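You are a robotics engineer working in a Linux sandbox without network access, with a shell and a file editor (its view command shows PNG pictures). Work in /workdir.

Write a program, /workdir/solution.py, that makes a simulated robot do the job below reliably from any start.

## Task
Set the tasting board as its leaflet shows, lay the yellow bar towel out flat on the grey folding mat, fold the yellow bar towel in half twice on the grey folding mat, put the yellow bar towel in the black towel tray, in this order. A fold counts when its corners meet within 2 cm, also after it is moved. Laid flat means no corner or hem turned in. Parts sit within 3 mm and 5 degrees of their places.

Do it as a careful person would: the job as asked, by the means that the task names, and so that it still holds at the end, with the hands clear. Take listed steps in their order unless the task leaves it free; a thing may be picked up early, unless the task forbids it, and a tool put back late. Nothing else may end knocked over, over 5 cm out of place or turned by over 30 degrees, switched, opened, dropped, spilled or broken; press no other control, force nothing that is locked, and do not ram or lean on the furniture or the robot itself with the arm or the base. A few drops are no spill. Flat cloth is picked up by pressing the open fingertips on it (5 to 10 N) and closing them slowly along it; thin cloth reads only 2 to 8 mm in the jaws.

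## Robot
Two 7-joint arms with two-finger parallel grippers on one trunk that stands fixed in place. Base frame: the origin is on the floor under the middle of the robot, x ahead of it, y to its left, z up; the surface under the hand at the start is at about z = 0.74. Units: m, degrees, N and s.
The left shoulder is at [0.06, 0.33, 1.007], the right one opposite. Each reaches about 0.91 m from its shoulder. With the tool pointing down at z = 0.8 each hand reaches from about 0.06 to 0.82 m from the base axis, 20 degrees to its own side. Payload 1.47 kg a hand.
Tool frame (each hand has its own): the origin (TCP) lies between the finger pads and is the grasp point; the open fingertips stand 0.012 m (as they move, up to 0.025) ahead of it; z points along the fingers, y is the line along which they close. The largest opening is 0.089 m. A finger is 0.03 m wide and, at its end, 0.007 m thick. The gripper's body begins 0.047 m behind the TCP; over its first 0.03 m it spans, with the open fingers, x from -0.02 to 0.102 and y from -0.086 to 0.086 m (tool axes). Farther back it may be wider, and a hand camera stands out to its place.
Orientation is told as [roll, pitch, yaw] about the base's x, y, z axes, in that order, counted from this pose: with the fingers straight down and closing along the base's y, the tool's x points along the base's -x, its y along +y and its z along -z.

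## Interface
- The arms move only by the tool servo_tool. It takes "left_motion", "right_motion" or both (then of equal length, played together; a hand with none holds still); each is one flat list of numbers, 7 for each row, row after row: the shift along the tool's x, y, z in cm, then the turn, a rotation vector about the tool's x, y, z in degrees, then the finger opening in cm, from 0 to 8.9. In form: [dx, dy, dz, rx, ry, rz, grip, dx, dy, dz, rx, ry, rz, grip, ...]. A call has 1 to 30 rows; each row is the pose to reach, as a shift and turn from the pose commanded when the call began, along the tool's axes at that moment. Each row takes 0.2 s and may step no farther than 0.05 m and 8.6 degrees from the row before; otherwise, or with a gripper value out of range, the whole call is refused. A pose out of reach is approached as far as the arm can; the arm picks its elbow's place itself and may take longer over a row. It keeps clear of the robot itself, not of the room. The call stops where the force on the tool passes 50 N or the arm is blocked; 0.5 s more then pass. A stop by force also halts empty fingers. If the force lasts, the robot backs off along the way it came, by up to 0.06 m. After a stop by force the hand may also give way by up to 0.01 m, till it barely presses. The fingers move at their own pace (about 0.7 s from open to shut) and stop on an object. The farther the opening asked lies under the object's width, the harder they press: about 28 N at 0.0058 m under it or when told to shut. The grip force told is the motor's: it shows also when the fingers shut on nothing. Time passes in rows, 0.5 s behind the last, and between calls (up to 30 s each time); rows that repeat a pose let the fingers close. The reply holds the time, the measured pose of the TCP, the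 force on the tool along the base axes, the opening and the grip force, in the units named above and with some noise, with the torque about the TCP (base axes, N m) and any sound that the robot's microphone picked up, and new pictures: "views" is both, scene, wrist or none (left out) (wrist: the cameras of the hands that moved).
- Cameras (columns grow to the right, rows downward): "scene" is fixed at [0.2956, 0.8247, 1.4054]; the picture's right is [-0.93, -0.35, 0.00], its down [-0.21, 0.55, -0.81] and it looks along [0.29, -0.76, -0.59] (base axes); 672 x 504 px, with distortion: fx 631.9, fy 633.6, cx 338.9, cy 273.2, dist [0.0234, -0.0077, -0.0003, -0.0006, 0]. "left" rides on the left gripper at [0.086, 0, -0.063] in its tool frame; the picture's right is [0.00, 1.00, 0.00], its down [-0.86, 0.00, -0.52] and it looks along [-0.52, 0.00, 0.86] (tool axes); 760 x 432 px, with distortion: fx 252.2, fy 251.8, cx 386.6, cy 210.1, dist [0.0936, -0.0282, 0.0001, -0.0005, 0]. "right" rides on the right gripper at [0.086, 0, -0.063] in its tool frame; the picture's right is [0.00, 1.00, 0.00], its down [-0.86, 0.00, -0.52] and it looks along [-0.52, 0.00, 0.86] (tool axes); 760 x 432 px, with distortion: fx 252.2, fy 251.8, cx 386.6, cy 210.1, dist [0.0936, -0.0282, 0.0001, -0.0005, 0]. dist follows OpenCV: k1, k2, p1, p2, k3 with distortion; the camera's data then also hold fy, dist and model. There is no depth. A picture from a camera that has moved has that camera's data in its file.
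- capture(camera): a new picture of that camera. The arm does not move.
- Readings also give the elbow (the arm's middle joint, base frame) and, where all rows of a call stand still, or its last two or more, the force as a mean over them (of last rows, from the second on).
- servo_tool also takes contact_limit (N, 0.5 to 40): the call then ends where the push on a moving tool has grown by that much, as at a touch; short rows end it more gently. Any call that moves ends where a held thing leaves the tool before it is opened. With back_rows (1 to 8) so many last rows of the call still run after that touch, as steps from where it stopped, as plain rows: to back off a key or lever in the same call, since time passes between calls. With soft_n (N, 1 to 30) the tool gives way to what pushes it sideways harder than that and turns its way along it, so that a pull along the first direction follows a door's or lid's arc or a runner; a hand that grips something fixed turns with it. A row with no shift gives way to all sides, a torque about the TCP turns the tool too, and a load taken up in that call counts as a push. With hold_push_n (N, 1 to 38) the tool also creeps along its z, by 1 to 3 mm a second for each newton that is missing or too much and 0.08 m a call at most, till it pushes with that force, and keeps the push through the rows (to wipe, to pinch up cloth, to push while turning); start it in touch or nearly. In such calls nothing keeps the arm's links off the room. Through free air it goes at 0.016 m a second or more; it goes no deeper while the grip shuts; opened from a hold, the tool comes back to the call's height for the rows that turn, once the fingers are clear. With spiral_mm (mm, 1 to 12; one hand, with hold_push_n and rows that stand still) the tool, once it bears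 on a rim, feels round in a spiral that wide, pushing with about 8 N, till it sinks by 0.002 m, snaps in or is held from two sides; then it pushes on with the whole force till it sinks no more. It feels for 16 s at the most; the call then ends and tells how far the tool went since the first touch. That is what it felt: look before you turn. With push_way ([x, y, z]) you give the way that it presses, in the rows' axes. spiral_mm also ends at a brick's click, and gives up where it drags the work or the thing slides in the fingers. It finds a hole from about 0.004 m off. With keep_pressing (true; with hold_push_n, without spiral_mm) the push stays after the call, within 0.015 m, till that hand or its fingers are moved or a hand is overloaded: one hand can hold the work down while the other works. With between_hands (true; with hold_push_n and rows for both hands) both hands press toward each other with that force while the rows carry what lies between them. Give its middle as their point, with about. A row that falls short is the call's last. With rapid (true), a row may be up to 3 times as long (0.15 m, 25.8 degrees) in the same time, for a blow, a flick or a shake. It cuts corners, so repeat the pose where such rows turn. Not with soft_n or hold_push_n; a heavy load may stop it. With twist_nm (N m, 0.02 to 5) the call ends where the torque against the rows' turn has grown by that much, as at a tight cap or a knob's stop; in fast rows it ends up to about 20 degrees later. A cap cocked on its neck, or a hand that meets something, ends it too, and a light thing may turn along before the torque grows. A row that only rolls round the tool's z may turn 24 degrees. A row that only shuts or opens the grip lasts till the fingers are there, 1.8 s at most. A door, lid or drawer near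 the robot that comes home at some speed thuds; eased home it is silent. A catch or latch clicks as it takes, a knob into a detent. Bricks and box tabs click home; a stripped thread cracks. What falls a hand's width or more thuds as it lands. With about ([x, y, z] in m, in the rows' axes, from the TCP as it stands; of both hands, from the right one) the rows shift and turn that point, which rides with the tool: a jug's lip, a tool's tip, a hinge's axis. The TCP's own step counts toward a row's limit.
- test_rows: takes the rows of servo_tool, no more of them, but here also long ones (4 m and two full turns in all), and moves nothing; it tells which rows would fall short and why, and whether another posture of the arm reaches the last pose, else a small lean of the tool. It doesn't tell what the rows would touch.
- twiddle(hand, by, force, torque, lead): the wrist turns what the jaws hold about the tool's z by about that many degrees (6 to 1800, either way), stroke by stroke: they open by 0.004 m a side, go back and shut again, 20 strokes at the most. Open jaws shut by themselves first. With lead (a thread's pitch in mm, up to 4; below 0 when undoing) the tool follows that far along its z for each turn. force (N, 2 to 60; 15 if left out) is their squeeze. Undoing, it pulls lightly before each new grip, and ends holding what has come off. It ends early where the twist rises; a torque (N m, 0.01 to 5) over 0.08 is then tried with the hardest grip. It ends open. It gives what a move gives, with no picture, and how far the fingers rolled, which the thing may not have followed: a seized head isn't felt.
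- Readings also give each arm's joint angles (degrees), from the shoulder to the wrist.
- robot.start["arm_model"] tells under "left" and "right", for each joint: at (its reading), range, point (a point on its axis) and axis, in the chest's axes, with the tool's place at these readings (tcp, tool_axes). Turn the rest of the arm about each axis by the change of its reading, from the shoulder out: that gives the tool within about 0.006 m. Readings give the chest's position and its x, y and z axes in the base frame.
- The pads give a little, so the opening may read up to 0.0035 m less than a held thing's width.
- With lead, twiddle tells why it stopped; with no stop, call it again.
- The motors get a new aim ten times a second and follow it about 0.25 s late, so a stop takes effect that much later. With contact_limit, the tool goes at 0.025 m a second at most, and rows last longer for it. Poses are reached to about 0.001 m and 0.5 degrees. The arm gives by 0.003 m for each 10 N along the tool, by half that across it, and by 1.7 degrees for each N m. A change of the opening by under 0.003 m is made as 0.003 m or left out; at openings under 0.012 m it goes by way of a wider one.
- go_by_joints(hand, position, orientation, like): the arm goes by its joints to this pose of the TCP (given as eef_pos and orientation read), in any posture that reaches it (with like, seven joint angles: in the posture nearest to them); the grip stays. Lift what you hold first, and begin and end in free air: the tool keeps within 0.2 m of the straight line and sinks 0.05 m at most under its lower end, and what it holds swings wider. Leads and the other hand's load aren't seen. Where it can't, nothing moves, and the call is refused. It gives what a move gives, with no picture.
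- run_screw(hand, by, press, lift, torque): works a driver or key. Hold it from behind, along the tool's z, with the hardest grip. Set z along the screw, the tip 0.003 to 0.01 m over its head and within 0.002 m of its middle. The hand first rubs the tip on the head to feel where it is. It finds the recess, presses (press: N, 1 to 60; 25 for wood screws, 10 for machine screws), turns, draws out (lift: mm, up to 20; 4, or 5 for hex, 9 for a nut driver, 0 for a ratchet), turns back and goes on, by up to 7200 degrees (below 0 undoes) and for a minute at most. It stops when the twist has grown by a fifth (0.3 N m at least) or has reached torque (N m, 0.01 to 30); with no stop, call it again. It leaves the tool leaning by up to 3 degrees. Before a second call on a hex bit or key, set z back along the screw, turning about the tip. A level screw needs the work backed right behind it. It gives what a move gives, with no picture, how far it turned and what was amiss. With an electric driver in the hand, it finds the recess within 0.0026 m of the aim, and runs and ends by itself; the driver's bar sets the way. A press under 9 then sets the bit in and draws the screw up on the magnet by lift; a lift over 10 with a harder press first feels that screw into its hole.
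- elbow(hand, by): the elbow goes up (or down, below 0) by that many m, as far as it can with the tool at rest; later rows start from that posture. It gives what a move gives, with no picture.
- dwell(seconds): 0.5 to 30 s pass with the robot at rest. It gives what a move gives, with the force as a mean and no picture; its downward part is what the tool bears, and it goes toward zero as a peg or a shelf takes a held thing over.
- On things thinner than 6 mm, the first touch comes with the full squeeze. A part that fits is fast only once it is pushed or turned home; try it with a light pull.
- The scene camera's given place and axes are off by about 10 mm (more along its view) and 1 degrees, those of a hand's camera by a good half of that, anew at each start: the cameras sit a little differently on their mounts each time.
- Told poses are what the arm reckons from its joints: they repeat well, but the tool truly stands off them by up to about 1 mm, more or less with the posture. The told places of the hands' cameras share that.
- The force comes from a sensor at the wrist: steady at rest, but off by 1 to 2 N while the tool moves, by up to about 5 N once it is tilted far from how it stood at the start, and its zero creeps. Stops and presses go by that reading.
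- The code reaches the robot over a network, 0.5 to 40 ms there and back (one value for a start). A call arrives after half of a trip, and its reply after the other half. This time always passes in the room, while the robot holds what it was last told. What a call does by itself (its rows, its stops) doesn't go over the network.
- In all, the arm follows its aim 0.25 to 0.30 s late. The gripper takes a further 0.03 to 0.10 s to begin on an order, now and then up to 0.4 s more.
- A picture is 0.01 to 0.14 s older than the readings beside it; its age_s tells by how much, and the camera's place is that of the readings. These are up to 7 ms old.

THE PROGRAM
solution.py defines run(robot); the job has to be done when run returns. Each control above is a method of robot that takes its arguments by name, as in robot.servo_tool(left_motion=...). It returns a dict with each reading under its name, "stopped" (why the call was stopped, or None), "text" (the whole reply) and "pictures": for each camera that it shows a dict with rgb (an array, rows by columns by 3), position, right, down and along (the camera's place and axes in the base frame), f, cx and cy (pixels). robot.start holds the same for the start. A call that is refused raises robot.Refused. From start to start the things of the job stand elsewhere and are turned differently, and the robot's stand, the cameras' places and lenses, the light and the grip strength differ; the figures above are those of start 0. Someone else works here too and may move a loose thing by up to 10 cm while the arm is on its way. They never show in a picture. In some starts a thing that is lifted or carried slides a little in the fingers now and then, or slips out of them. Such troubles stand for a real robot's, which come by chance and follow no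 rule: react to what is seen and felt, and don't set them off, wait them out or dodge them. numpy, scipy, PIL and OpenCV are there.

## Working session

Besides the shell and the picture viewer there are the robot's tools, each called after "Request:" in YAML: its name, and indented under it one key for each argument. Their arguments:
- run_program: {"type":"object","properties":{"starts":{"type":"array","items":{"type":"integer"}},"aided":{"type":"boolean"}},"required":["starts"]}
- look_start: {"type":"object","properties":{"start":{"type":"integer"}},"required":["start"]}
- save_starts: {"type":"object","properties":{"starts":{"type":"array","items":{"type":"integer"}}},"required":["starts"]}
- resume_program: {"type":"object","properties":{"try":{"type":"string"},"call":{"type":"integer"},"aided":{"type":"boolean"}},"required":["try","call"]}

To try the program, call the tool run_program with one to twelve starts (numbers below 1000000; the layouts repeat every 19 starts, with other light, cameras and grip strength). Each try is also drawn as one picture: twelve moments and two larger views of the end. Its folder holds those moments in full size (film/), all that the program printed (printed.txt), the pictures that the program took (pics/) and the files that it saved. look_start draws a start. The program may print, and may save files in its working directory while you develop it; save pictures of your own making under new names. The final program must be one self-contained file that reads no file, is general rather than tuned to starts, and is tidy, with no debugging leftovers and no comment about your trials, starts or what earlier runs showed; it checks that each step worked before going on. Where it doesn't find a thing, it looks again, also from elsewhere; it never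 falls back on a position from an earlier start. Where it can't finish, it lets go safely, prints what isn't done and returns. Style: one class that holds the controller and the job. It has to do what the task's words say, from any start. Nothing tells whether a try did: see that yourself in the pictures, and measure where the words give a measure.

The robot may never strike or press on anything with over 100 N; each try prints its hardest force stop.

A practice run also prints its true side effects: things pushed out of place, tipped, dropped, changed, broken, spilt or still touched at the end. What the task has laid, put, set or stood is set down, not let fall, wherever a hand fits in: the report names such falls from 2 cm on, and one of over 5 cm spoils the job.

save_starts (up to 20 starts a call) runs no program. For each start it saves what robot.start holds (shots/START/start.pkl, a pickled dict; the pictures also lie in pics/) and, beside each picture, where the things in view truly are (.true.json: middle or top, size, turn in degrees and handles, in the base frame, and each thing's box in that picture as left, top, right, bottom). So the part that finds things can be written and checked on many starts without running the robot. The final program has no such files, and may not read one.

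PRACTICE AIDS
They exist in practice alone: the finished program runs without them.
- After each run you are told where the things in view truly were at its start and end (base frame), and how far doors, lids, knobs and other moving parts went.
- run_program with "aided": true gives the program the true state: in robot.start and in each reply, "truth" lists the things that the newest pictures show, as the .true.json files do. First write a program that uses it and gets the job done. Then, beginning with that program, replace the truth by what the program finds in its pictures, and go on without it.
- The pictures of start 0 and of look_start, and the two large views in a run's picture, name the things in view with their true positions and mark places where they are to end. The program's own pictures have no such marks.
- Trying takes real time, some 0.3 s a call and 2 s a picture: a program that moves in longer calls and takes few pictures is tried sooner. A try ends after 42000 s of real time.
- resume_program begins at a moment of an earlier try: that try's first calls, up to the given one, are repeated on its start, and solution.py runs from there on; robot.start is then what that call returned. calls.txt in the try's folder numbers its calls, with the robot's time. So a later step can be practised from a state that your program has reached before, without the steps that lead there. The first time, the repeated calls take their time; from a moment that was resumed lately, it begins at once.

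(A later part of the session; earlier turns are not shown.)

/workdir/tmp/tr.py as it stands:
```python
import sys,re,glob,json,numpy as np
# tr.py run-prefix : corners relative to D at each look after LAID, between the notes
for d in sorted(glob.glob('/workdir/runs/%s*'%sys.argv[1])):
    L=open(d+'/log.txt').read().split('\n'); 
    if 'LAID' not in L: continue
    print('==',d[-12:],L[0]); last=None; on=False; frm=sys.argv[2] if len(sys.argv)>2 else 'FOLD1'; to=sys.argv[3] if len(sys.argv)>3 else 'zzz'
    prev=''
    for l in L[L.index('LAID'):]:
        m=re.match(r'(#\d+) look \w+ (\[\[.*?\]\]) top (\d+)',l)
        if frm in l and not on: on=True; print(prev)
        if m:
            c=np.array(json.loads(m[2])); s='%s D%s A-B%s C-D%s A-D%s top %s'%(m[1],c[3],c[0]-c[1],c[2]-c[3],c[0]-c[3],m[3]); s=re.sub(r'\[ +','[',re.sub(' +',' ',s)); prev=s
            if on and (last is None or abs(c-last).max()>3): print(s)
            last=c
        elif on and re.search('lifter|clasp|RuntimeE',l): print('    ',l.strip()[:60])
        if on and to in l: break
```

Request:
run_program:
  starts: [380,381,384,385,386,387,391,389,390,392,393,395]
  aided: true

```text
start 380: the program ran to its end; ended at 454 s after 199 calls; force stops 0; side effects: none; picture: runs/091_start380/film.png
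truly, at the start (base frame, m): tasting board middle [0.52, 0.165, 0.752], turned -94.0 degrees; orange tasting cup middle [0.397, 0.114, 0.766], turned 87.0 degrees; orange name sign middle [0.336, 0.132, 0.78], turned -95.0 degrees; green tasting cup middle [0.402, 0.278, 0.766], turned 32.0 degrees; green name sign middle [0.297, 0.345, 0.78], turned 101.0 degrees; purple tasting cup middle [0.405, 0.195, 0.766], turned 90.0 degrees; purple name sign middle [0.54, 0.342, 0.78], turned 102.0 degrees; cocoa shaker middle [0.329, 0.018, 0.769], turned 163.0 degrees; yellow bar towel middle [0.714, -0.174, 0.745], its own corners [[0.669, 0.013, 0.741], [0.736, -0.127, 0.743], [0.731, -0.258, 0.744], [0.666, -0.054, 0.742]], 44% lying open; grey folding mat top [0.47, -0.25, 0.74], turned 90.0 degrees; black towel tray inside top [0.72, 0.205, 0.744], turned 90.0 degrees; black towel tray middle [0.72, 0.205, 0.752], turned -90.0 degrees; valve rod middle [0.65, 0.65, 0.781], turned -90.0 degrees; short post middle [0.575, 0.675, 0.779], turned 90.0 degrees; valve stand middle [0.65, 0.65, 0.753], turned 90.0 degrees
truly, at the end (base frame, m): tasting board middle [0.52, 0.165, 0.752], turned -94.0 degrees; orange tasting cup middle [0.397, 0.114, 0.766], turned 87.0 degrees; orange name sign middle [0.336, 0.132, 0.78], turned -95.0 degrees; green tasting cup middle [0.402, 0.278, 0.766], turned 32.0 degrees; green name sign middle [0.297, 0.345, 0.78], turned 101.0 degrees; purple tasting cup middle [0.405, 0.195, 0.766], turned 90.0 degrees; purple name sign middle [0.54, 0.342, 0.78], turned 102.0 degrees; cocoa shaker middle [0.329, 0.018, 0.769], turned 163.0 degrees; yellow bar towel middle [0.741, 0.206, 0.753], its own corners [[0.766, 0.305, 0.758],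 [0.784, 0.302, 0.752], [0.791, 0.306, 0.753], [0.795, 0.31, 0.745]], 26% lying open; grey folding mat top [0.47, -0.25, 0.74], turned 90.0 degrees; black towel tray inside top [0.72, 0.206, 0.744], turned 90.0 degrees; orange t-shirt middle [0.46, -0.655, 0.749], its own corners (two of the hem, then the upper outer ends) [[0.488, -0.639, 0.748], [0.566, -0.561, 0.755], [0.54, -0.879, 0.741], [0.561, -0.588, 0.748]], the middle of its top edge [0.584, -0.624, 0.742], 46% lying open; short post middle [0.575, 0.675, 0.779], turned 90.0 degrees

start 381: the program ran to its end; ended at 449 s after 200 calls; force stops 0; side effects: none; picture: runs/091_start381/film.png
truly, at the start (base frame, m): tasting board middle [0.486, 0.126, 0.752], turned -95.0 degrees; orange tasting cup middle [0.372, 0.125, 0.766], turned 72.0 degrees; orange name sign middle [0.267, 0.203, 0.78], turned -82.0 degrees; green tasting cup middle [0.36, 0.413, 0.766], turned -180.0 degrees; green name sign middle [0.286, 0.272, 0.78], turned -74.0 degrees; purple tasting cup middle [0.36, 0.227, 0.766], turned 176.0 degrees; purple name sign middle [0.366, 0.337, 0.78], turned 46.0 degrees; cocoa shaker middle [0.277, 0.09, 0.769], turned 9.0 degrees; yellow bar towel middle [0.683, -0.1, 0.744], its own corners [[0.646, 0.089, 0.741], [0.708, -0.055, 0.743], [0.695, -0.186, 0.744], [0.64, 0.023, 0.742]], 44% lying open; grey folding mat top [0.42, -0.2, 0.74], turned 90.0 degrees; black towel tray inside top [0.67, 0.255, 0.744], turned 90.0 degrees; black towel tray middle [0.67, 0.255, 0.752], turned -90.0 degrees
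truly, at the end (base frame, m): tasting board middle [0.485, 0.153, 0.752], turned -94.0 degrees; orange tasting cup middle [0.372, 0.125, 0.766], turned 72.0 degrees; orange name sign middle [0.267, 0.203, 0.78], turned -82.0 degrees; green tasting cup middle [0.36, 0.413, 0.766], turned -180.0 degrees; green name sign middle [0.286, 0.272, 0.78], turned -74.0 degrees; purple tasting cup middle [0.36, 0.227, 0.766], turned 176.0 degrees; purple name sign middle [0.366, 0.337, 0.78], turned 46.0 degrees; cocoa shaker middle [0.277, 0.09, 0.769], turned 9.0 degrees; yellow bar towel middle [0.688, 0.266, 0.753], its own corners [[0.706, 0.366, 0.75], [0.743, 0.354, 0.753], [0.744, 0.365, 0.748], [0.75, 0.369, 0.753]], 26% lying open; grey folding mat top [0.42, -0.2, 0.74], turned 90.0 degrees; black towel tray inside top [0.67, 0.263, 0.744], turned 90.0 degrees; orange t-shirt middle [0.41, -0.605, 0.749], its own corners (two of the hem, then the upper outer ends) [[0.438, -0.59, 0.748], [0.516, -0.511, 0.755], [0.49, -0.83, 0.741], [0.511, -0.538, 0.748]], the middle of its top edge [0.534, -0.575, 0.742], 46% lying open; short post middle [0.525, 0.725, 0.779], turned 90.0 degrees

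start 384: the program ran to its end; ended at 438 s after 194 calls; force stops 0; side effects: none; picture: runs/091_start384/film.png
truly, at the start (base frame, m): tasting board middle [0.545, 0.254, 0.752], turned -91.0 degrees; orange tasting cup middle [0.428, 0.137, 0.766], turned 104.0 degrees; orange name sign middle [0.338, 0.277, 0.78], turned -70.0 degrees; green tasting cup middle [0.415, 0.376, 0.766], turned -69.0 degrees; green name sign middle [0.43, 0.064, 0.78], turned -18.0 degrees; purple tasting cup middle [0.448, 0.215, 0.766], turned 86.0 degrees; purple name sign middle [0.389, 0.292, 0.78], turned 67.0 degrees; cocoa shaker middle [0.351, 0.099, 0.769], turned -8.0 degrees; yellow bar towel middle [0.739, -0.107, 0.744], its own corners [[0.697, 0.081, 0.741], [0.76, -0.061, 0.743], [0.753, -0.193, 0.744], [0.694, 0.014, 0.742]], 44% lying open; grey folding mat top [0.47, -0.2, 0.74], turned 90.0 degrees; black towel tray inside top [0.72, 0.255, 0.744], turned 90.0 degrees; black towel tray middle [0.72, 0.255, 0.752], turned -90.0 degrees
truly, at the end (base frame, m): tasting board middle [0.545, 0.254, 0.752], turned -91.0 degrees; orange tasting cup middle [0.428, 0.137, 0.766], turned 104.0 degrees; orange name sign middle [0.338, 0.277, 0.78], turned -70.0 degrees; green tasting cup middle [0.415, 0.376, 0.766], turned -69.0 degrees; green name sign middle [0.43, 0.064, 0.78], turned -18.0 degrees; purple tasting cup middle [0.448, 0.215, 0.766], turned 86.0 degrees; purple name sign middle [0.389, 0.292, 0.78], turned 67.0 degrees; cocoa shaker middle [0.351, 0.099, 0.769], turned -8.0 degrees; yellow bar towel middle [0.71, 0.186, 0.752], its own corners [[0.761, 0.385, 0.768], [0.785, 0.372, 0.748], [0.661, 0.117, 0.751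], [0.662, 0.116, 0.741]], 41% lying open; grey folding mat top [0.47, -0.2, 0.74], turned 90.0 degrees; black towel tray inside top [0.72, 0.255, 0.744], turned 90.0 degrees; orange t-shirt middle [0.46, -0.605, 0.749], its own corners (two of the hem, then the upper outer ends) [[0.488, -0.59, 0.748], [0.566, -0.511, 0.755], [0.54, -0.83, 0.741], [0.561, -0.538, 0.748]], the middle of its top edge [0.584, -0.575, 0.742], 46% lying open

start 385: the program ran to its end; ended at 439 s after 197 calls; force stops 0; side effects: none; picture: runs/091_start385/film.png
truly, at the start (base frame, m): tasting board middle [0.421, 0.145, 0.752], turned -84.0 degrees; orange tasting cup middle [0.258, 0.206, 0.766], turned 91.0 degrees; orange name sign middle [0.282, 0.427, 0.78], turned -8.0 degrees; green tasting cup middle [0.235, 0.364, 0.766], turned -144.0 degrees; green name sign middle [0.314, 0.289, 0.78], turned 112.0 degrees; purple tasting cup middle [0.261, 0.136, 0.766], turned 3.0 degrees; purple name sign middle [0.318, 0.133, 0.78], turned -104.0 degrees; cocoa shaker middle [0.342, 0.428, 0.769], turned -96.0 degrees; yellow bar towel middle [0.634, -0.072, 0.744], its own corners [[0.592, 0.116, 0.741], [0.657, -0.024, 0.743], [0.652, -0.154, 0.743], [0.588, 0.049, 0.742]], 44% lying open; grey folding mat top [0.37, -0.15, 0.74], turned 90.0 degrees; black towel tray inside top [0.62, 0.305, 0.744], turned 90.0 degrees; black towel tray middle [0.62, 0.305, 0.752], turned -90.0 degrees
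truly, at the end (base frame, m): tasting board middle [0.41, 0.183, 0.752], turned -83.0 degrees; orange tasting cup middle [0.258, 0.206, 0.766], turned 91.0 degrees; orange name sign middle [0.282, 0.427, 0.78], turned -8.0 degrees; green tasting cup middle [0.235, 0.364, 0.766], turned -144.0 degrees; green name sign middle [0.314, 0.289, 0.78], turned 112.0 degrees; purple tasting cup middle [0.261, 0.136, 0.766], turned 3.0 degrees; purple name sign middle [0.318, 0.133, 0.78], turned -104.0 degrees; cocoa shaker middle [0.342, 0.428, 0.769], turned -96.0 degrees; yellow bar towel middle [0.632, 0.316, 0.751], its own corners [[0.665, 0.408, 0.756], [0.696, 0.401, 0.757], [0.698, 0.413, 0.761], [0.704, 0.41, 0.745]], 27% lying open; grey folding mat top [0.37, -0.15, 0.74], turned 90.0 degrees; black towel tray inside top [0.62, 0.311, 0.744], turned 90.0 degrees; orange t-shirt middle [0.36, -0.555, 0.749], its own corners (two of the hem, then the upper outer ends) [[0.388, -0.54, 0.748], [0.465, -0.461, 0.755], [0.44, -0.78, 0.741], [0.461, -0.488, 0.748]], the middle of its top edge [0.484, -0.524, 0.742], 46% lying open

start 386: the program ran to its end; ended at 451 s after 202 calls; force stops 0; side effects: none; picture: runs/091_start386/film.png
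truly, at the start (base frame, m): tasting board middle [0.515, 0.138, 0.752], turned -86.0 degrees; orange tasting cup middle [0.405, 0.16, 0.766], turned 90.0 degrees; orange name sign middle [0.317, 0.201, 0.78], turned 88.0 degrees; green tasting cup middle [0.399, 0.271, 0.766], turned 36.0 degrees; green name sign middle [0.315, 0.119, 0.78], turned -28.0 degrees; purple tasting cup middle [0.337, 0.366, 0.766], turned 32.0 degrees; purple name sign middle [0.382, 0.072, 0.78], turned 135.0 degrees; cocoa shaker middle [0.328, 0.055, 0.769], turned 174.0 degrees; yellow bar towel middle [0.711, -0.095, 0.744], its own corners [[0.67, 0.093, 0.741], [0.736, -0.049, 0.743], [0.727, -0.177, 0.743], [0.666, 0.026, 0.742]], 44% lying open; grey folding mat top [0.47, -0.2, 0.74], turned 90.0 degrees; black towel tray inside top [0.72, 0.255, 0.744], turned 90.0 degrees; black towel tray middle [0.72, 0.255, 0.752], turned -90.0 degrees
truly, at the end (base frame, m): tasting board middle [0.515, 0.138, 0.752], turned -86.0 degrees; orange tasting cup middle [0.405, 0.16, 0.766], turned 90.0 degrees; orange name sign middle [0.317, 0.201, 0.78], turned 88.0 degrees; green tasting cup middle [0.399, 0.271, 0.766], turned 36.0 degrees; green name sign middle [0.315, 0.119, 0.78], turned -28.0 degrees; purple tasting cup middle [0.337, 0.366, 0.766], turned 32.0 degrees; purple name sign middle [0.382, 0.072, 0.78], turned 135.0 degrees; cocoa shaker middle [0.328, 0.055, 0.769], turned 174.0 degrees; yellow bar towel middle [0.728, 0.257, 0.751], its own corners [[0.753, 0.353, 0.752], [0.786, 0.355, 0.747], [0.788, 0.358, 0.745], [0.754, 0.316, 0.745]], 27% lying open; grey folding mat top [0.47, -0.2, 0.74], turned 90.0 degrees; black towel tray inside top [0.72, 0.255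, 0.744], turned 90.0 degrees; orange t-shirt middle [0.46, -0.605, 0.749], its own corners (two of the hem, then the upper outer ends) [[0.488, -0.589, 0.748], [0.566, -0.511, 0.755], [0.54, -0.829, 0.741], [0.561, -0.538, 0.748]], the middle of its top edge [0.584, -0.574, 0.742], 46% lying open

start 387: the program ran to its end; ended at 427 s after 187 calls; force stops 0; side effects: none; picture: runs/091_start387/film.png
truly, at the start (base frame, m): tasting board middle [0.421, 0.279, 0.752], turned -91.0 degrees; orange tasting cup middle [0.309, 0.239, 0.766], turned 108.0 degrees; orange name sign middle [0.333, 0.335, 0.78], turned -93.0 degrees; green tasting cup middle [0.313, 0.411, 0.766], turned 69.0 degrees; green name sign middle [0.232, 0.25, 0.78], turned 50.0 degrees; purple tasting cup middle [0.257, 0.324, 0.766], turned 100.0 degrees; purple name sign middle [0.232, 0.141, 0.78], turned 171.0 degrees; cocoa shaker middle [0.306, 0.131, 0.769], turned -51.0 degrees; yellow bar towel middle [0.601, -0.068, 0.744], its own corners [[0.566, 0.121, 0.741], [0.628, -0.02, 0.743], [0.617, -0.151, 0.744], [0.56, 0.054, 0.742]], 44% lying open; grey folding mat top [0.37, -0.15, 0.74], turned 90.0 degrees; black towel tray inside top [0.62, 0.305, 0.744], turned 90.0 degrees; black towel tray middle [0.62, 0.305, 0.752], turned -90.0 degrees
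truly, at the end (base frame, m): tasting board middle [0.421, 0.279, 0.752], turned -91.0 degrees; orange tasting cup middle [0.309, 0.239, 0.766], turned 108.0 degrees; orange name sign middle [0.333, 0.335, 0.78], turned -93.0 degrees; green tasting cup middle [0.313, 0.411, 0.766], turned 69.0 degrees; green name sign middle [0.232, 0.25, 0.78], turned 50.0 degrees; purple tasting cup middle [0.257, 0.324, 0.766], turned 100.0 degrees; purple name sign middle [0.232, 0.141, 0.78], turned 171.0 degrees; cocoa shaker middle [0.306, 0.131, 0.769], turned -51.0 degrees; yellow bar towel middle [0.613, 0.237, 0.752], its own corners [[0.667, 0.435, 0.746], [0.69, 0.429, 0.749], [0.533, 0.155, 0.754], [0.539, 0.159, 0.749]], 41% lying open; grey folding mat top [0.37, -0.15, 0.74], turned 90.0 degrees; black towel tray inside top [0.62, 0.31, 0.744], turned 90.0 degrees; orange t-shirt middle [0.36, -0.555, 0.749], its own corners (two of the hem, then the upper outer ends) [[0.388, -0.54, 0.748], [0.466, -0.461, 0.755], [0.44, -0.78, 0.741], [0.461, -0.488, 0.748]], the middle of its top edge [0.484, -0.525, 0.742], 46% lying open

start 391: the program ran to its end; ended at 434 s after 195 calls; force stops 0; side effects: none; picture: runs/091_start391/film.png
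truly, at the start (base frame, m): tasting board middle [0.471, 0.188, 0.752], turned 88.0 degrees; orange tasting cup middle [0.364, 0.15, 0.766], turned 101.0 degrees; orange name sign middle [0.449, 0.388, 0.78], turned -35.0 degrees; green tasting cup middle [0.309, 0.344, 0.766], turned -4.0 degrees; green name sign middle [0.372, 0.064, 0.78], turned 63.0 degrees; purple tasting cup middle [0.343, 0.27, 0.766], turned 88.0 degrees; purple name sign middle [0.296, 0.179, 0.78], turned 118.0 degrees; cocoa shaker middle [0.313, 0.058, 0.769], turned -15.0 degrees; yellow bar towel middle [0.706, -0.1, 0.744], its own corners [[0.659, 0.087, 0.741], [0.73, -0.05, 0.743], [0.726, -0.181, 0.743], [0.657, 0.02, 0.742]], 44% lying open; grey folding mat top [0.42, -0.2, 0.74], turned 90.0 degrees; black towel tray inside top [0.67, 0.255, 0.744], turned 90.0 degrees; black towel tray middle [0.67, 0.255, 0.752], turned -90.0 degrees
truly, at the end (base frame, m): tasting board middle [0.471, 0.188, 0.752], turned 88.0 degrees; orange tasting cup middle [0.364, 0.15, 0.766], turned 101.0 degrees; orange name sign middle [0.449, 0.388, 0.78], turned -35.0 degrees; green tasting cup middle [0.309, 0.344, 0.766], turned -4.0 degrees; green name sign middle [0.372, 0.064, 0.78], turned 63.0 degrees; purple tasting cup middle [0.343, 0.27, 0.766], turned 88.0 degrees; purple name sign middle [0.296, 0.179, 0.78], turned 118.0 degrees; cocoa shaker middle [0.313, 0.058, 0.769], turned -15.0 degrees; yellow bar towel middle [0.662, 0.16, 0.753], its own corners [[0.711, 0.355, 0.75], [0.733, 0.35, 0.749], [0.554, 0.089, 0.75], [0.557, 0.093, 0.743]], 41% lying open; grey folding mat top [0.42, -0.2, 0.74], turned 90.0 degrees; black towel tray inside top [0.67, 0.255, 0.744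], turned 90.0 degrees; orange t-shirt middle [0.41, -0.605, 0.749], its own corners (two of the hem, then the upper outer ends) [[0.438, -0.59, 0.748], [0.516, -0.511, 0.755], [0.49, -0.83, 0.741], [0.511, -0.538, 0.748]], the middle of its top edge [0.534, -0.575, 0.742], 46% lying open; short post middle [0.525, 0.725, 0.779], turned 90.0 degrees

start 389: the program ran to its end; ended at 441 s after 195 calls; force stops 0; side effects: none; picture: runs/091_start389/film.png
truly, at the start (base frame, m): tasting board middle [0.518, 0.248, 0.752], turned -92.0 degrees; orange tasting cup middle [0.353, 0.201, 0.766], turned -138.0 degrees; orange name sign middle [0.346, 0.299, 0.78], turned -169.0 degrees; green tasting cup middle [0.313, 0.466, 0.766], turned -25.0 degrees; green name sign middle [0.413, 0.378, 0.78], turned 6.0 degrees; purple tasting cup middle [0.333, 0.363, 0.766], turned 90.0 degrees; purple name sign middle [0.431, 0.468, 0.78], turned -89.0 degrees; cocoa shaker middle [0.423, 0.198, 0.769], turned 157.0 degrees; yellow bar towel middle [0.701, -0.027, 0.744], its own corners [[0.671, 0.163, 0.741], [0.722, 0.019, 0.743], [0.711, -0.111, 0.744], [0.661, 0.096, 0.742]], 44% lying open; grey folding mat top [0.47, -0.1, 0.74], turned 90.0 degrees; black towel tray inside top [0.72, 0.355, 0.744], turned 90.0 degrees; black towel tray middle [0.72, 0.355, 0.752], turned -90.0 degrees
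truly, at the end (base frame, m): tasting board middle [0.518, 0.248, 0.752], turned -92.0 degrees; orange tasting cup middle [0.353, 0.201, 0.766], turned -138.0 degrees; orange name sign middle [0.346, 0.299, 0.78], turned -169.0 degrees; green tasting cup middle [0.313, 0.466, 0.766], turned -25.0 degrees; green name sign middle [0.413, 0.378, 0.78], turned 6.0 degrees; purple tasting cup middle [0.333, 0.363, 0.766], turned 90.0 degrees; purple name sign middle [0.431, 0.468, 0.78], turned -89.0 degrees; cocoa shaker middle [0.423, 0.198, 0.769], turned 157.0 degrees; yellow bar towel middle [0.734, 0.36, 0.753], its own corners [[0.756, 0.462, 0.752], [0.789, 0.461, 0.752], [0.791, 0.457, 0.749], [0.796, 0.462, 0.751]], 26% lying open; grey folding mat top [0.47, -0.1, 0.74], turned 90.0 degrees; black towel tray inside top [0.72, 0.355, 0.744], turned 90.0 degrees; orange t-shirt middle [0.46, -0.505, 0.749], its own corners (two of the hem, then the upper outer ends) [[0.488, -0.489, 0.748], [0.566, -0.411, 0.755], [0.54, -0.729, 0.741], [0.561, -0.438, 0.748]], the middle of its top edge [0.584, -0.474, 0.742], 46% lying open

start 390: the program ran to its end; ended at 433 s after 197 calls; force stops 0; side effects: none; picture: runs/091_start390/film.png
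truly, at the start (base frame, m): tasting board middle [0.486, 0.294, 0.752], turned -89.0 degrees; orange tasting cup middle [0.341, 0.262, 0.766], turned 4.0 degrees; orange name sign middle [0.287, 0.499, 0.78], turned -151.0 degrees; green tasting cup middle [0.387, 0.455, 0.766], turned 87.0 degrees; green name sign middle [0.279, 0.342, 0.78], turned -30.0 degrees; purple tasting cup middle [0.381, 0.349, 0.766], turned 175.0 degrees; purple name sign middle [0.312, 0.405, 0.78], turned -96.0 degrees; cocoa shaker middle [0.355, 0.18, 0.769], turned -150.0 degrees; yellow bar towel middle [0.679, -0.006, 0.745], its own corners [[0.632, 0.18, 0.741], [0.7, 0.043, 0.743], [0.699, -0.085, 0.743], [0.629, 0.113, 0.742]], 43% lying open; grey folding mat top [0.42, -0.1, 0.74], turned 90.0 degrees; black towel tray inside top [0.67, 0.355, 0.744], turned 90.0 degrees; black towel tray middle [0.67, 0.355, 0.752], turned -90.0 degrees; valve rod middle [0.6, 0.8, 0.781], turned -90.0 degrees; short post middle [0.525, 0.825, 0.779], turned 90.0 degrees
truly, at the end (base frame, m): tasting board middle [0.486, 0.294, 0.752], turned -89.0 degrees; orange tasting cup middle [0.341, 0.262, 0.766], turned 4.0 degrees; orange name sign middle [0.287, 0.499, 0.78], turned -151.0 degrees; green tasting cup middle [0.387, 0.455, 0.766], turned 87.0 degrees; green name sign middle [0.279, 0.342, 0.78], turned -30.0 degrees; purple tasting cup middle [0.381, 0.349, 0.766], turned 175.0 degrees; purple name sign middle [0.312, 0.405, 0.78], turned -96.0 degrees; cocoa shaker middle [0.355, 0.18, 0.769], turned -150.0 degrees; yellow bar towel middle [0.687, 0.349, 0.754], its own corners [[0.714, 0.444, 0.751], [0.738, 0.436, 0.749], [0.742, 0.443, 0.749], [0.749, 0.455, 0.748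]], 26% lying open; grey folding mat top [0.42, -0.1, 0.74], turned 90.0 degrees; black towel tray inside top [0.67, 0.355, 0.744], turned 90.0 degrees; orange t-shirt middle [0.41, -0.505, 0.749], its own corners (two of the hem, then the upper outer ends) [[0.438, -0.489, 0.748], [0.516, -0.411, 0.755], [0.49, -0.729, 0.741], [0.511, -0.438, 0.748]], the middle of its top edge [0.534, -0.474, 0.742], 46% lying open

start 392: the program ran to its end; ended at 443 s after 191 calls; force stops 0; side effects: none; picture: runs/091_start392/film.png
truly, at the start (base frame, m): tasting board middle [0.417, 0.297, 0.752], turned -92.0 degrees; orange tasting cup middle [0.38, 0.105, 0.766], turned 64.0 degrees; orange name sign middle [0.212, 0.338, 0.78], turned 77.0 degrees; green tasting cup middle [0.287, 0.378, 0.766], turned 44.0 degrees; green name sign middle [0.229, 0.111, 0.78], turned 90.0 degrees; purple tasting cup middle [0.227, 0.197, 0.766], turned 23.0 degrees; purple name sign middle [0.309, 0.3, 0.78], turned -16.0 degrees; cocoa shaker middle [0.291, 0.116, 0.769], turned -162.0 degrees; yellow bar towel middle [0.608, -0.062, 0.744], its own corners [[0.593, 0.13, 0.741], [0.637, -0.019, 0.743], [0.611, -0.149, 0.744], [0.579, 0.064, 0.742]], 44% lying open; grey folding mat top [0.37, -0.15, 0.74], turned 90.0 degrees; black towel tray inside top [0.62, 0.305, 0.744], turned 90.0 degrees; black towel tray middle [0.62, 0.305, 0.752], turned -90.0 degrees
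truly, at the end (base frame, m): tasting board middle [0.417, 0.297, 0.752], turned -92.0 degrees; orange tasting cup middle [0.38, 0.105, 0.766], turned 64.0 degrees; orange name sign middle [0.212, 0.338, 0.78], turned 77.0 degrees; green tasting cup middle [0.287, 0.378, 0.766], turned 44.0 degrees; green name sign middle [0.229, 0.113, 0.78], turned 90.0 degrees; purple tasting cup middle [0.227, 0.197, 0.766], turned 23.0 degrees; purple name sign middle [0.309, 0.3, 0.78], turned -16.0 degrees; cocoa shaker middle [0.291, 0.116, 0.769], turned -162.0 degrees; yellow bar towel middle [0.608, 0.239, 0.753], its own corners [[0.663, 0.44, 0.766], [0.693, 0.413, 0.753], [0.594, 0.173, 0.753], [0.593, 0.172, 0.741]], 43% lying open; grey folding mat top [0.37, -0.15, 0.74], turned 90.0 degrees; black towel tray inside top [0.62, 0.31, 0.744], turned 90.0 degrees; orange t-shirt middle [0.36, -0.555, 0.749], its own corners (two of the hem, then the upper outer ends) [[0.388, -0.54, 0.748], [0.466, -0.461, 0.755], [0.44, -0.78, 0.741], [0.461, -0.488, 0.748]], the middle of its top edge [0.484, -0.525, 0.742], 46% lying open

start 393: the program ran to its end; ended at 511 s after 228 calls; force stops 0; side effects: none; picture: runs/091_start393/film.png
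truly, at the start (base frame, m): tasting board middle [0.476, 0.223, 0.752], turned -80.0 degrees; orange tasting cup middle [0.277, 0.144, 0.766], turned -23.0 degrees; orange name sign middle [0.293, 0.399, 0.78], turned -146.0 degrees; green tasting cup middle [0.369, 0.413, 0.766], turned 51.0 degrees; green name sign middle [0.306, 0.223, 0.78], turned 56.0 degrees; purple tasting cup middle [0.354, 0.3, 0.766], turned 95.0 degrees; purple name sign middle [0.352, 0.132, 0.78], turned -29.0 degrees; cocoa shaker middle [0.522, 0.398, 0.769], turned -54.0 degrees; yellow bar towel middle [0.67, -0.105, 0.744], its own corners [[0.625, 0.082, 0.741], [0.694, -0.058, 0.743], [0.687, -0.191, 0.743], [0.621, 0.015, 0.742]], 44% lying open; grey folding mat top [0.42, -0.15, 0.74], turned 90.0 degrees; black towel tray inside top [0.67, 0.305, 0.744], turned 90.0 degrees; black towel tray middle [0.67, 0.305, 0.752], turned -90.0 degrees
truly, at the end (base frame, m): tasting board middle [0.476, 0.223, 0.752], turned -80.0 degrees; orange tasting cup middle [0.277, 0.144, 0.766], turned -23.0 degrees; orange name sign middle [0.293, 0.399, 0.78], turned -146.0 degrees; green tasting cup middle [0.369, 0.413, 0.766], turned 51.0 degrees; green name sign middle [0.306, 0.223, 0.78], turned 56.0 degrees; purple tasting cup middle [0.354, 0.3, 0.766], turned 95.0 degrees; purple name sign middle [0.352, 0.132, 0.78], turned -29.0 degrees; cocoa shaker middle [0.522, 0.398, 0.769], turned -54.0 degrees; yellow bar towel middle [0.695, 0.298, 0.752], its own corners [[0.723, 0.4, 0.752], [0.732, 0.4, 0.754], [0.747, 0.401, 0.751], [0.749, 0.404, 0.745]], 27% lying open; grey folding mat top [0.42, -0.15, 0.74], turned 90.0 degrees; black towel tray inside top [0.67, 0.305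, 0.744], turned 90.0 degrees; orange t-shirt middle [0.41, -0.555, 0.749], its own corners (two of the hem, then the upper outer ends) [[0.438, -0.54, 0.748], [0.516, -0.461, 0.755], [0.49, -0.78, 0.741], [0.511, -0.488, 0.748]], the middle of its top edge [0.534, -0.525, 0.742], 46% lying open

start 395: the program ran to its end; ended at 453 s after 201 calls; force stops 0; side effects: none; picture: runs/091_start395/film.png
truly, at the start (base frame, m): tasting board middle [0.427, 0.114, 0.752], turned 83.0 degrees; orange tasting cup middle [0.428, 0.308, 0.766], turned -7.0 degrees; orange name sign middle [0.234, 0.349, 0.78], turned -15.0 degrees; green tasting cup middle [0.41, 0.382, 0.766], turned -86.0 degrees; green name sign middle [0.223, 0.194, 0.78], turned -130.0 degrees; purple tasting cup middle [0.265, 0.286, 0.766], turned 77.0 degrees; purple name sign middle [0.267, 0.117, 0.78], turned 54.0 degrees; cocoa shaker middle [0.35, 0.406, 0.769], turned -18.0 degrees; yellow bar towel middle [0.656, -0.049, 0.744], its own corners [[0.609, 0.137, 0.741], [0.68, 0.001, 0.743], [0.676, -0.13, 0.743], [0.607, 0.07, 0.742]], 44% lying open; grey folding mat top [0.37, -0.15, 0.74], turned 90.0 degrees; black towel tray inside top [0.62, 0.305, 0.744], turned 90.0 degrees; black towel tray middle [0.62, 0.305, 0.752], turned -90.0 degrees
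truly, at the end (base frame, m): tasting board middle [0.437, 0.157, 0.752], turned 79.0 degrees; orange tasting cup middle [0.428, 0.311, 0.766], turned -7.0 degrees; orange name sign middle [0.234, 0.349, 0.78], turned -15.0 degrees; green tasting cup middle [0.41, 0.382, 0.766], turned -86.0 degrees; green name sign middle [0.223, 0.194, 0.78], turned -130.0 degrees; purple tasting cup middle [0.265, 0.286, 0.766], turned 77.0 degrees; purple name sign middle [0.267, 0.117, 0.78], turned 54.0 degrees; cocoa shaker middle [0.35, 0.406, 0.769], turned -18.0 degrees; yellow bar towel middle [0.638, 0.315, 0.753], its own corners [[0.659, 0.412, 0.755], [0.692, 0.413, 0.753], [0.695, 0.412, 0.749], [0.696, 0.418, 0.752]], 25% lying open; grey folding mat top [0.37, -0.15, 0.74], turned 90.0 degrees; black towel tray inside top [0.62, 0.312, 0.744], turned 90.0 degrees; orange t-shirt middle [0.36, -0.555, 0.749], its own corners (two of the hem, then the upper outer ends) [[0.388, -0.539, 0.748], [0.466, -0.461, 0.755], [0.44, -0.779, 0.741], [0.461, -0.488, 0.748]], the middle of its top edge [0.484, -0.524, 0.742], 46% lying open
```

```bash
cd /workdir; python tmp/tr.py 091 FOLD2 | cut -c1-110 | grep -v '^#.*zzzz' | awk '/^==/{print;next}{print}' | head -150; for d in runs/091*; do echo -n "${d: -3} "; grep 'flat?' $d/log.txt | tail -n +3 | sed 's/.*blunt//; s/misfit.*//' | grep -v '[0-9][0-9]\.[0-9]* *\] *$' | tr -s ' ' | paste -sd' ' | sed 's/\.\([0-9]\)[0-9]*/.\1/g'; done
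```

```text
== 091_start380 P 0.048 6 (0.034, 0.055)
#160 D[487 -150 741] A-B[2 13 16] C-D[-1 0 2] A-D[-2 8 20] top 774
     t378 lifter 0.111 13.1
#170 D[408 -150 762] A-B[4 14 21] C-D[8 -1 3] A-D[16 9 30] top 897
     t404 clasp 4.5
#178 D[397 -154 764] A-B[-2 12 19] C-D[10 0 2] A-D[13 5 27] top 897
#186 D[736 142 1021] A-B[-21 -3 9] C-D[39 -26 50] A-D[14 -38 56] top 1077
#190 D[770 292 745] A-B[-22 -2 10] C-D[18 -1 45] A-D[-8 -9 54] top 799
#197 D[795 310 745] A-B[-18 3 6] C-D[-4 -4 8] A-D[-29 -5 13] top 777
== 091_start381 P 0.054 6 (0.028, 0.047)
#161 D[491 -96 748] A-B[5 13 6] C-D[-3 -1 0] A-D[-5 8 7] top 773
     t372 lifter -0.369 3.2
#171 D[404 -98 755] A-B[-2 15 39] C-D[12 4 6] A-D[21 11 45] top 901
     t398 clasp 4.4
#179 D[401 -99 756] A-B[-13 8 39] C-D[6 -1 4] A-D[3 1 41] top 901
#187 D[701 199 1047] A-B[-42 -6 20] C-D[16 -32 17] A-D[-20 -46 25] top 1072
#191 D[747 352 782] A-B[-41 6 16] C-D[-7 -11 4] A-D[-44 -14 12] top 794
#198 D[750 369 753] A-B[-37 12 -3] C-D[-6 -4 -5] A-D[-44 -3 -3] top 791
== 091_start384 P 0.06 6 (0.034, 0.055)
#155 D[489 -101 741] A-B[11 15 9] C-D[1 0 5] A-D[0 9 14] top 774
     t358 lifter -0.311 13.2
#165 D[529 -125 741] A-B[24 30 26] C-D[2 -1 9] A-D[-117 25 47] top 897
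     t388 clasp 2.9
#173 D[529 -125 741] A-B[-6 33 27] C-D[2 -1 9] A-D[-122 20 48] top 897
#181 D[662 117 741] A-B[34 -6 60] C-D[-1 1 9] A-D[72 62 368] top 1110
#185 D[662 116 741] A-B[13 17 72] C-D[-1 1 10] A-D[87 251 78] top 822
#192 D[662 116 741] A-B[-24 13 20] C-D[-1 1 10] A-D[99 269 27] top 778
== 091_start385 P 0.048 10 (0.028, 0.047)
#158 D[486 -80 741] A-B[8 20 5] C-D[-1 -1 16] A-D[-6 11 11] top 773
     t362 lifter -0.389 3.9
#168 D[400 -98 754] A-B[0 3 28] C-D[26 25 10] A-D[36 18 36] top 893
     t387 clasp 4.4
#176 D[398 -107 756] A-B[-8 2 27] C-D[9 17 1] A-D[14 12 26] top 892
#184 D[644 249 1040] A-B[-30 -2 11] C-D[28 -33 30] A-D[2 -44 24] top 1071
#188 D[695 399 771] A-B[-31 5 9] C-D[0 -5 18] A-D[-28 -14 14] top 790
#195 D[704 410 745] A-B[-31 7 -1] C-D[-6 3 16] A-D[-39 -2 11] top 779
== 091_start386 P 0.054 10 (0.034, 0.055)
#163 D[494 -116 741] A-B[1 2 4] C-D[-4 -1 2] A-D[3 6 4] top 767
     t375 lifter -0.469 3.7
#173 D[405 -137 751] A-B[7 5 32] C-D[6 0 5] A-D[14 5 35] top 898
     t400 clasp 4.4
#181 D[409 -141 752] A-B[5 4 31] C-D[0 2 5] A-D[6 5 34] top 898
#189 D[742 194 1024] A-B[-26 -14 7] C-D[29 -24 43] A-D[4 -39 48] top 1074
#193 D[754 330 745] A-B[-28 -11 11] C-D[27 16 39] A-D[2 3 49] top 794
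#200 D[754 316 745] A-B[-33 -2 5] C-D[34 42 0] A-D[-1 37 7] top 790
== 091_start387 P 0.06 10 (0.028, 0.047)
#148 D[485 -42 749] A-B[8 8 6] C-D[2 2 4] A-D[-2 6 3] top 773
     t347 lifter -1.011 13.3
#158 D[505 -52 749] A-B[20 17 23] C-D[2 1 3] A-D[-101 6 41] top 899
     t376 clasp 2.3
#166 D[505 -52 749] A-B[15 21 18] C-D[2 1 3] A-D[-100 9 41] top 899
#174 D[535 156 749] A-B[23 -24 32] C-D[-4 -1 4] A-D[99 56 347] top 1096
#178 D[539 157 749] A-B[-12 -14 41] C-D[-7 -4 5] A-D[116 247 64] top 813
#185 D[539 159 749] A-B[-23 6 -3] C-D[-6 -4 5] A-D[128 276 -3] top 778
== 091_start389 P 0.054 6 (0.028, 0.047)
#157 D[492 3 741] A-B[3 4 1] C-D[-3 -1 2] A-D[-3 12 6] top 774
     t370 lifter -0.569 3.3
#167 D[407 -7 753] A-B[7 6 33] C-D[13 -1 4] A-D[18 9 38] top 900
     t394 clasp 4.3
#175 D[401 -10 754] A-B[1 1 31] C-D[8 -3 2] A-D[8 3 34] top 899
#183 D[747 299 1047] A-B[-31 -7 4] C-D[19 -29 17] A-D[-12 -43 24] top 1071
#187 D[791 454 779] A-B[-32 -2 4] C-D[-4 -10 7] A-D[-36 -15 14] top 793
#193 D[796 462 751] A-B[-33 1 0] C-D[-5 -5 -2] A-D[-40 0 1] top 792
== 091_start390 P 0.06 6 (0.034, 0.055)
#157 D[492 11 741] A-B[-4 5 8] C-D[0 3 1] A-D[-5 11 9] top 764
     t364 lifter -1.011 3.7
#167 D[402 4 765] A-B[5 9 26] C-D[5 -3 4] A-D[12 4 35] top 904
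     t385 clasp 4.4
#175 D[404 0 767] A-B[1 9 25] C-D[8 -7 4] A-D[14 -3 32] top 904
#184 D[696 295 1027] A-B[-24 -11 12] C-D[28 -32 31] A-D[1 -46 36] top 1068
#188 D[729 450 745] A-B[-24 -5 12] C-D[10 -17 31] A-D[-18 -27 42] top 788
#195 D[749 455 748] A-B[-24 8 2] C-D[-7 -12 1] A-D[-35 -11 3] top 779
== 091_start391 P 0.048 6 (0.034, 0.055)
#156 D[489 -93 741] A-B[0 4 1] C-D[1 0 1] A-D[2 8 8] top 771
     t366 lifter -0.089 12.7
#166 D[462 -76 743] A-B[14 14 21] C-D[-3 1 7] A-D[-48 -19 43] top 897
     t385 clasp 2.9
#174 D[462 -76 743] A-B[7 14 17] C-D[-3 1 7] A-D[-55 -23 43] top 897
#182 D[554 92 743] A-B[5 -26 22] C-D[-2 -4 7] A-D[138 73 335] top 1078
#186 D[557 93 743] A-B[-14 -8 35] C-D[-2 -4 7] A-D[148 248 54] top 797
#193 D[557 93 743] A-B[-22 5 1] C-D[-3 -4 7] A-D[154 262 7] top 782
== 091_start392 P 0.048 10 (0.028, 0.047)
#152 D[486 -36 741] A-B[5 6 1] C-D[3 -2 7] A-D[2 1 13] top 763
     t362 lifter -0.389 12.4
#162 D[520 -55 741] A-B[19 25 35] C-D[2 -2 11] A-D[-103 19 54] top 897
     t391 clasp 2.8
#170 D[520 -54 741] A-B[-10 43 31] C-D[2 -3 11] A-D[-114 7 50] top 897
#178 D[592 169 741] A-B[-4 -16 43] C-D[2 -1 15] A-D[38 51 356] top 1097
#182 D[593 169 741] A-B[-32 12 40] C-D[1 0 15] A-D[56 243 70] top 811
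#189 D[593 172 741] A-B[-30 27 13] C-D[1 1 12] A-D[70 268 25] top 783
== 091_start393 P 0.054 10 (0.034, 0.055)
#189 D[490 -44 741] A-B[-2 4 1] C-D[1 1 1] A-D[1 10 8] top 774
     t437 lifter -0.569 4.8
#199 D[405 -47 766] A-B[7 5 8] C-D[5 1 2] A-D[16 8 26] top 907
     t461 clasp 4.5
#207 D[400 -53 767] A-B[-2 1 8] C-D[7 0 1] A-D[8 3 22] top 906
#215 D[687 251 1035] A-B[-12 -2 3] C-D[40 -27 28] A-D[20 -46 37] top 1072
#219 D[730 397 746] A-B[-14 1 5] C-D[15 -6 35] A-D[-11 -12 48] top 794
#226 D[749 404 745] A-B[-9 0 -2] C-D[-2 -3 6] A-D[-26 -4 7] top 775
== 091_start395 P 0.06 10 (0.028, 0.047)
#162 D[491 -90 741] A-B[0 5 1] C-D[-2 0 1] A-D[-2 13 7] top 773
     t376 lifter -1.111 3.4
#172 D[398 -92 760] A-B[5 -1 28] C-D[17 2 3] A-D[21 5 33] top 900
     t401 clasp 4.6
#180 D[396 -90 762] A-B[2 -4 28] C-D[11 -5 0] A-D[13 -3 30] top 900
#188 D[645 248 1048] A-B[-30 -11 3] C-D[22 -31 15] A-D[-8 -43 20] top 1069
#192 D[671 402 748] A-B[-32 -5 1] C-D[18 -8 36] A-D[-14 -15 40] top 788
#199 D[696 418 752] A-B[-33 -1 2] C-D[-1 -6 -3] A-D[-37 -6 3] top 783
380  [ 4.2 -3.5 2.8 1.2]   [6.2 0.6 0.6 2.0 ]   [ 6.2 0.6 -2.1 3.4]   [ 2.0 0.6 -0.1 3.4] 
381  [6.2 1.3 4.8 2.7]   [2.7 0.6 1.3 2.0] 
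384  [12.6 0.6 5.5 2.7]   [ 2.7 1.3 -0.7 2.7] 
385  [1.3 1.3 4.8 4.1]   [ 4.1 1.3 -0.1 4.1] 
386  [ 3.4 -0.7 1.3 6.9 ]   [2.7 0.6 6.9 4.8]   [13.3 2.0 1.3 3.4]   [3.4 0.6 1.3 3.4] 
387  [7.6 2.0 4.1 2.7]   [5.5 2.0 1.3 4.1] 
389  [ 4.1 -1.5 2.7 4.1 ]   [7.6 1.3 6.2 2.0]   [ 2.0 -0.1 -0.7 2.7] 
390  [ 3.4 -0.7 3.4 5.6]   [4.1 2.0 5.5 1.3]   [ 5.5 1.3 -0.1 1.3] 
391  [ 4.8 -0.1 2.0 4.9]   [5.5 1.3 4.8 2.0]   [ 2.0 1.3 -0.1 2.0] 
392  [20.4 2.0 4.8 4.1]   [5.5 1.3 2.7 2.0] 
393  [21.8 2.0 3.4 2.7 ]   [4.8 2.0 4.1 2.7]   [16.1 2.7 5.5 2.7]   [ 8.3 4.1 -0.1 2.7]   [1.3 4.1 0.6 2.7] 
395  [7.6 2.7 6.2 2.7]   [3.4 2.0 0.6 2.0] 
```

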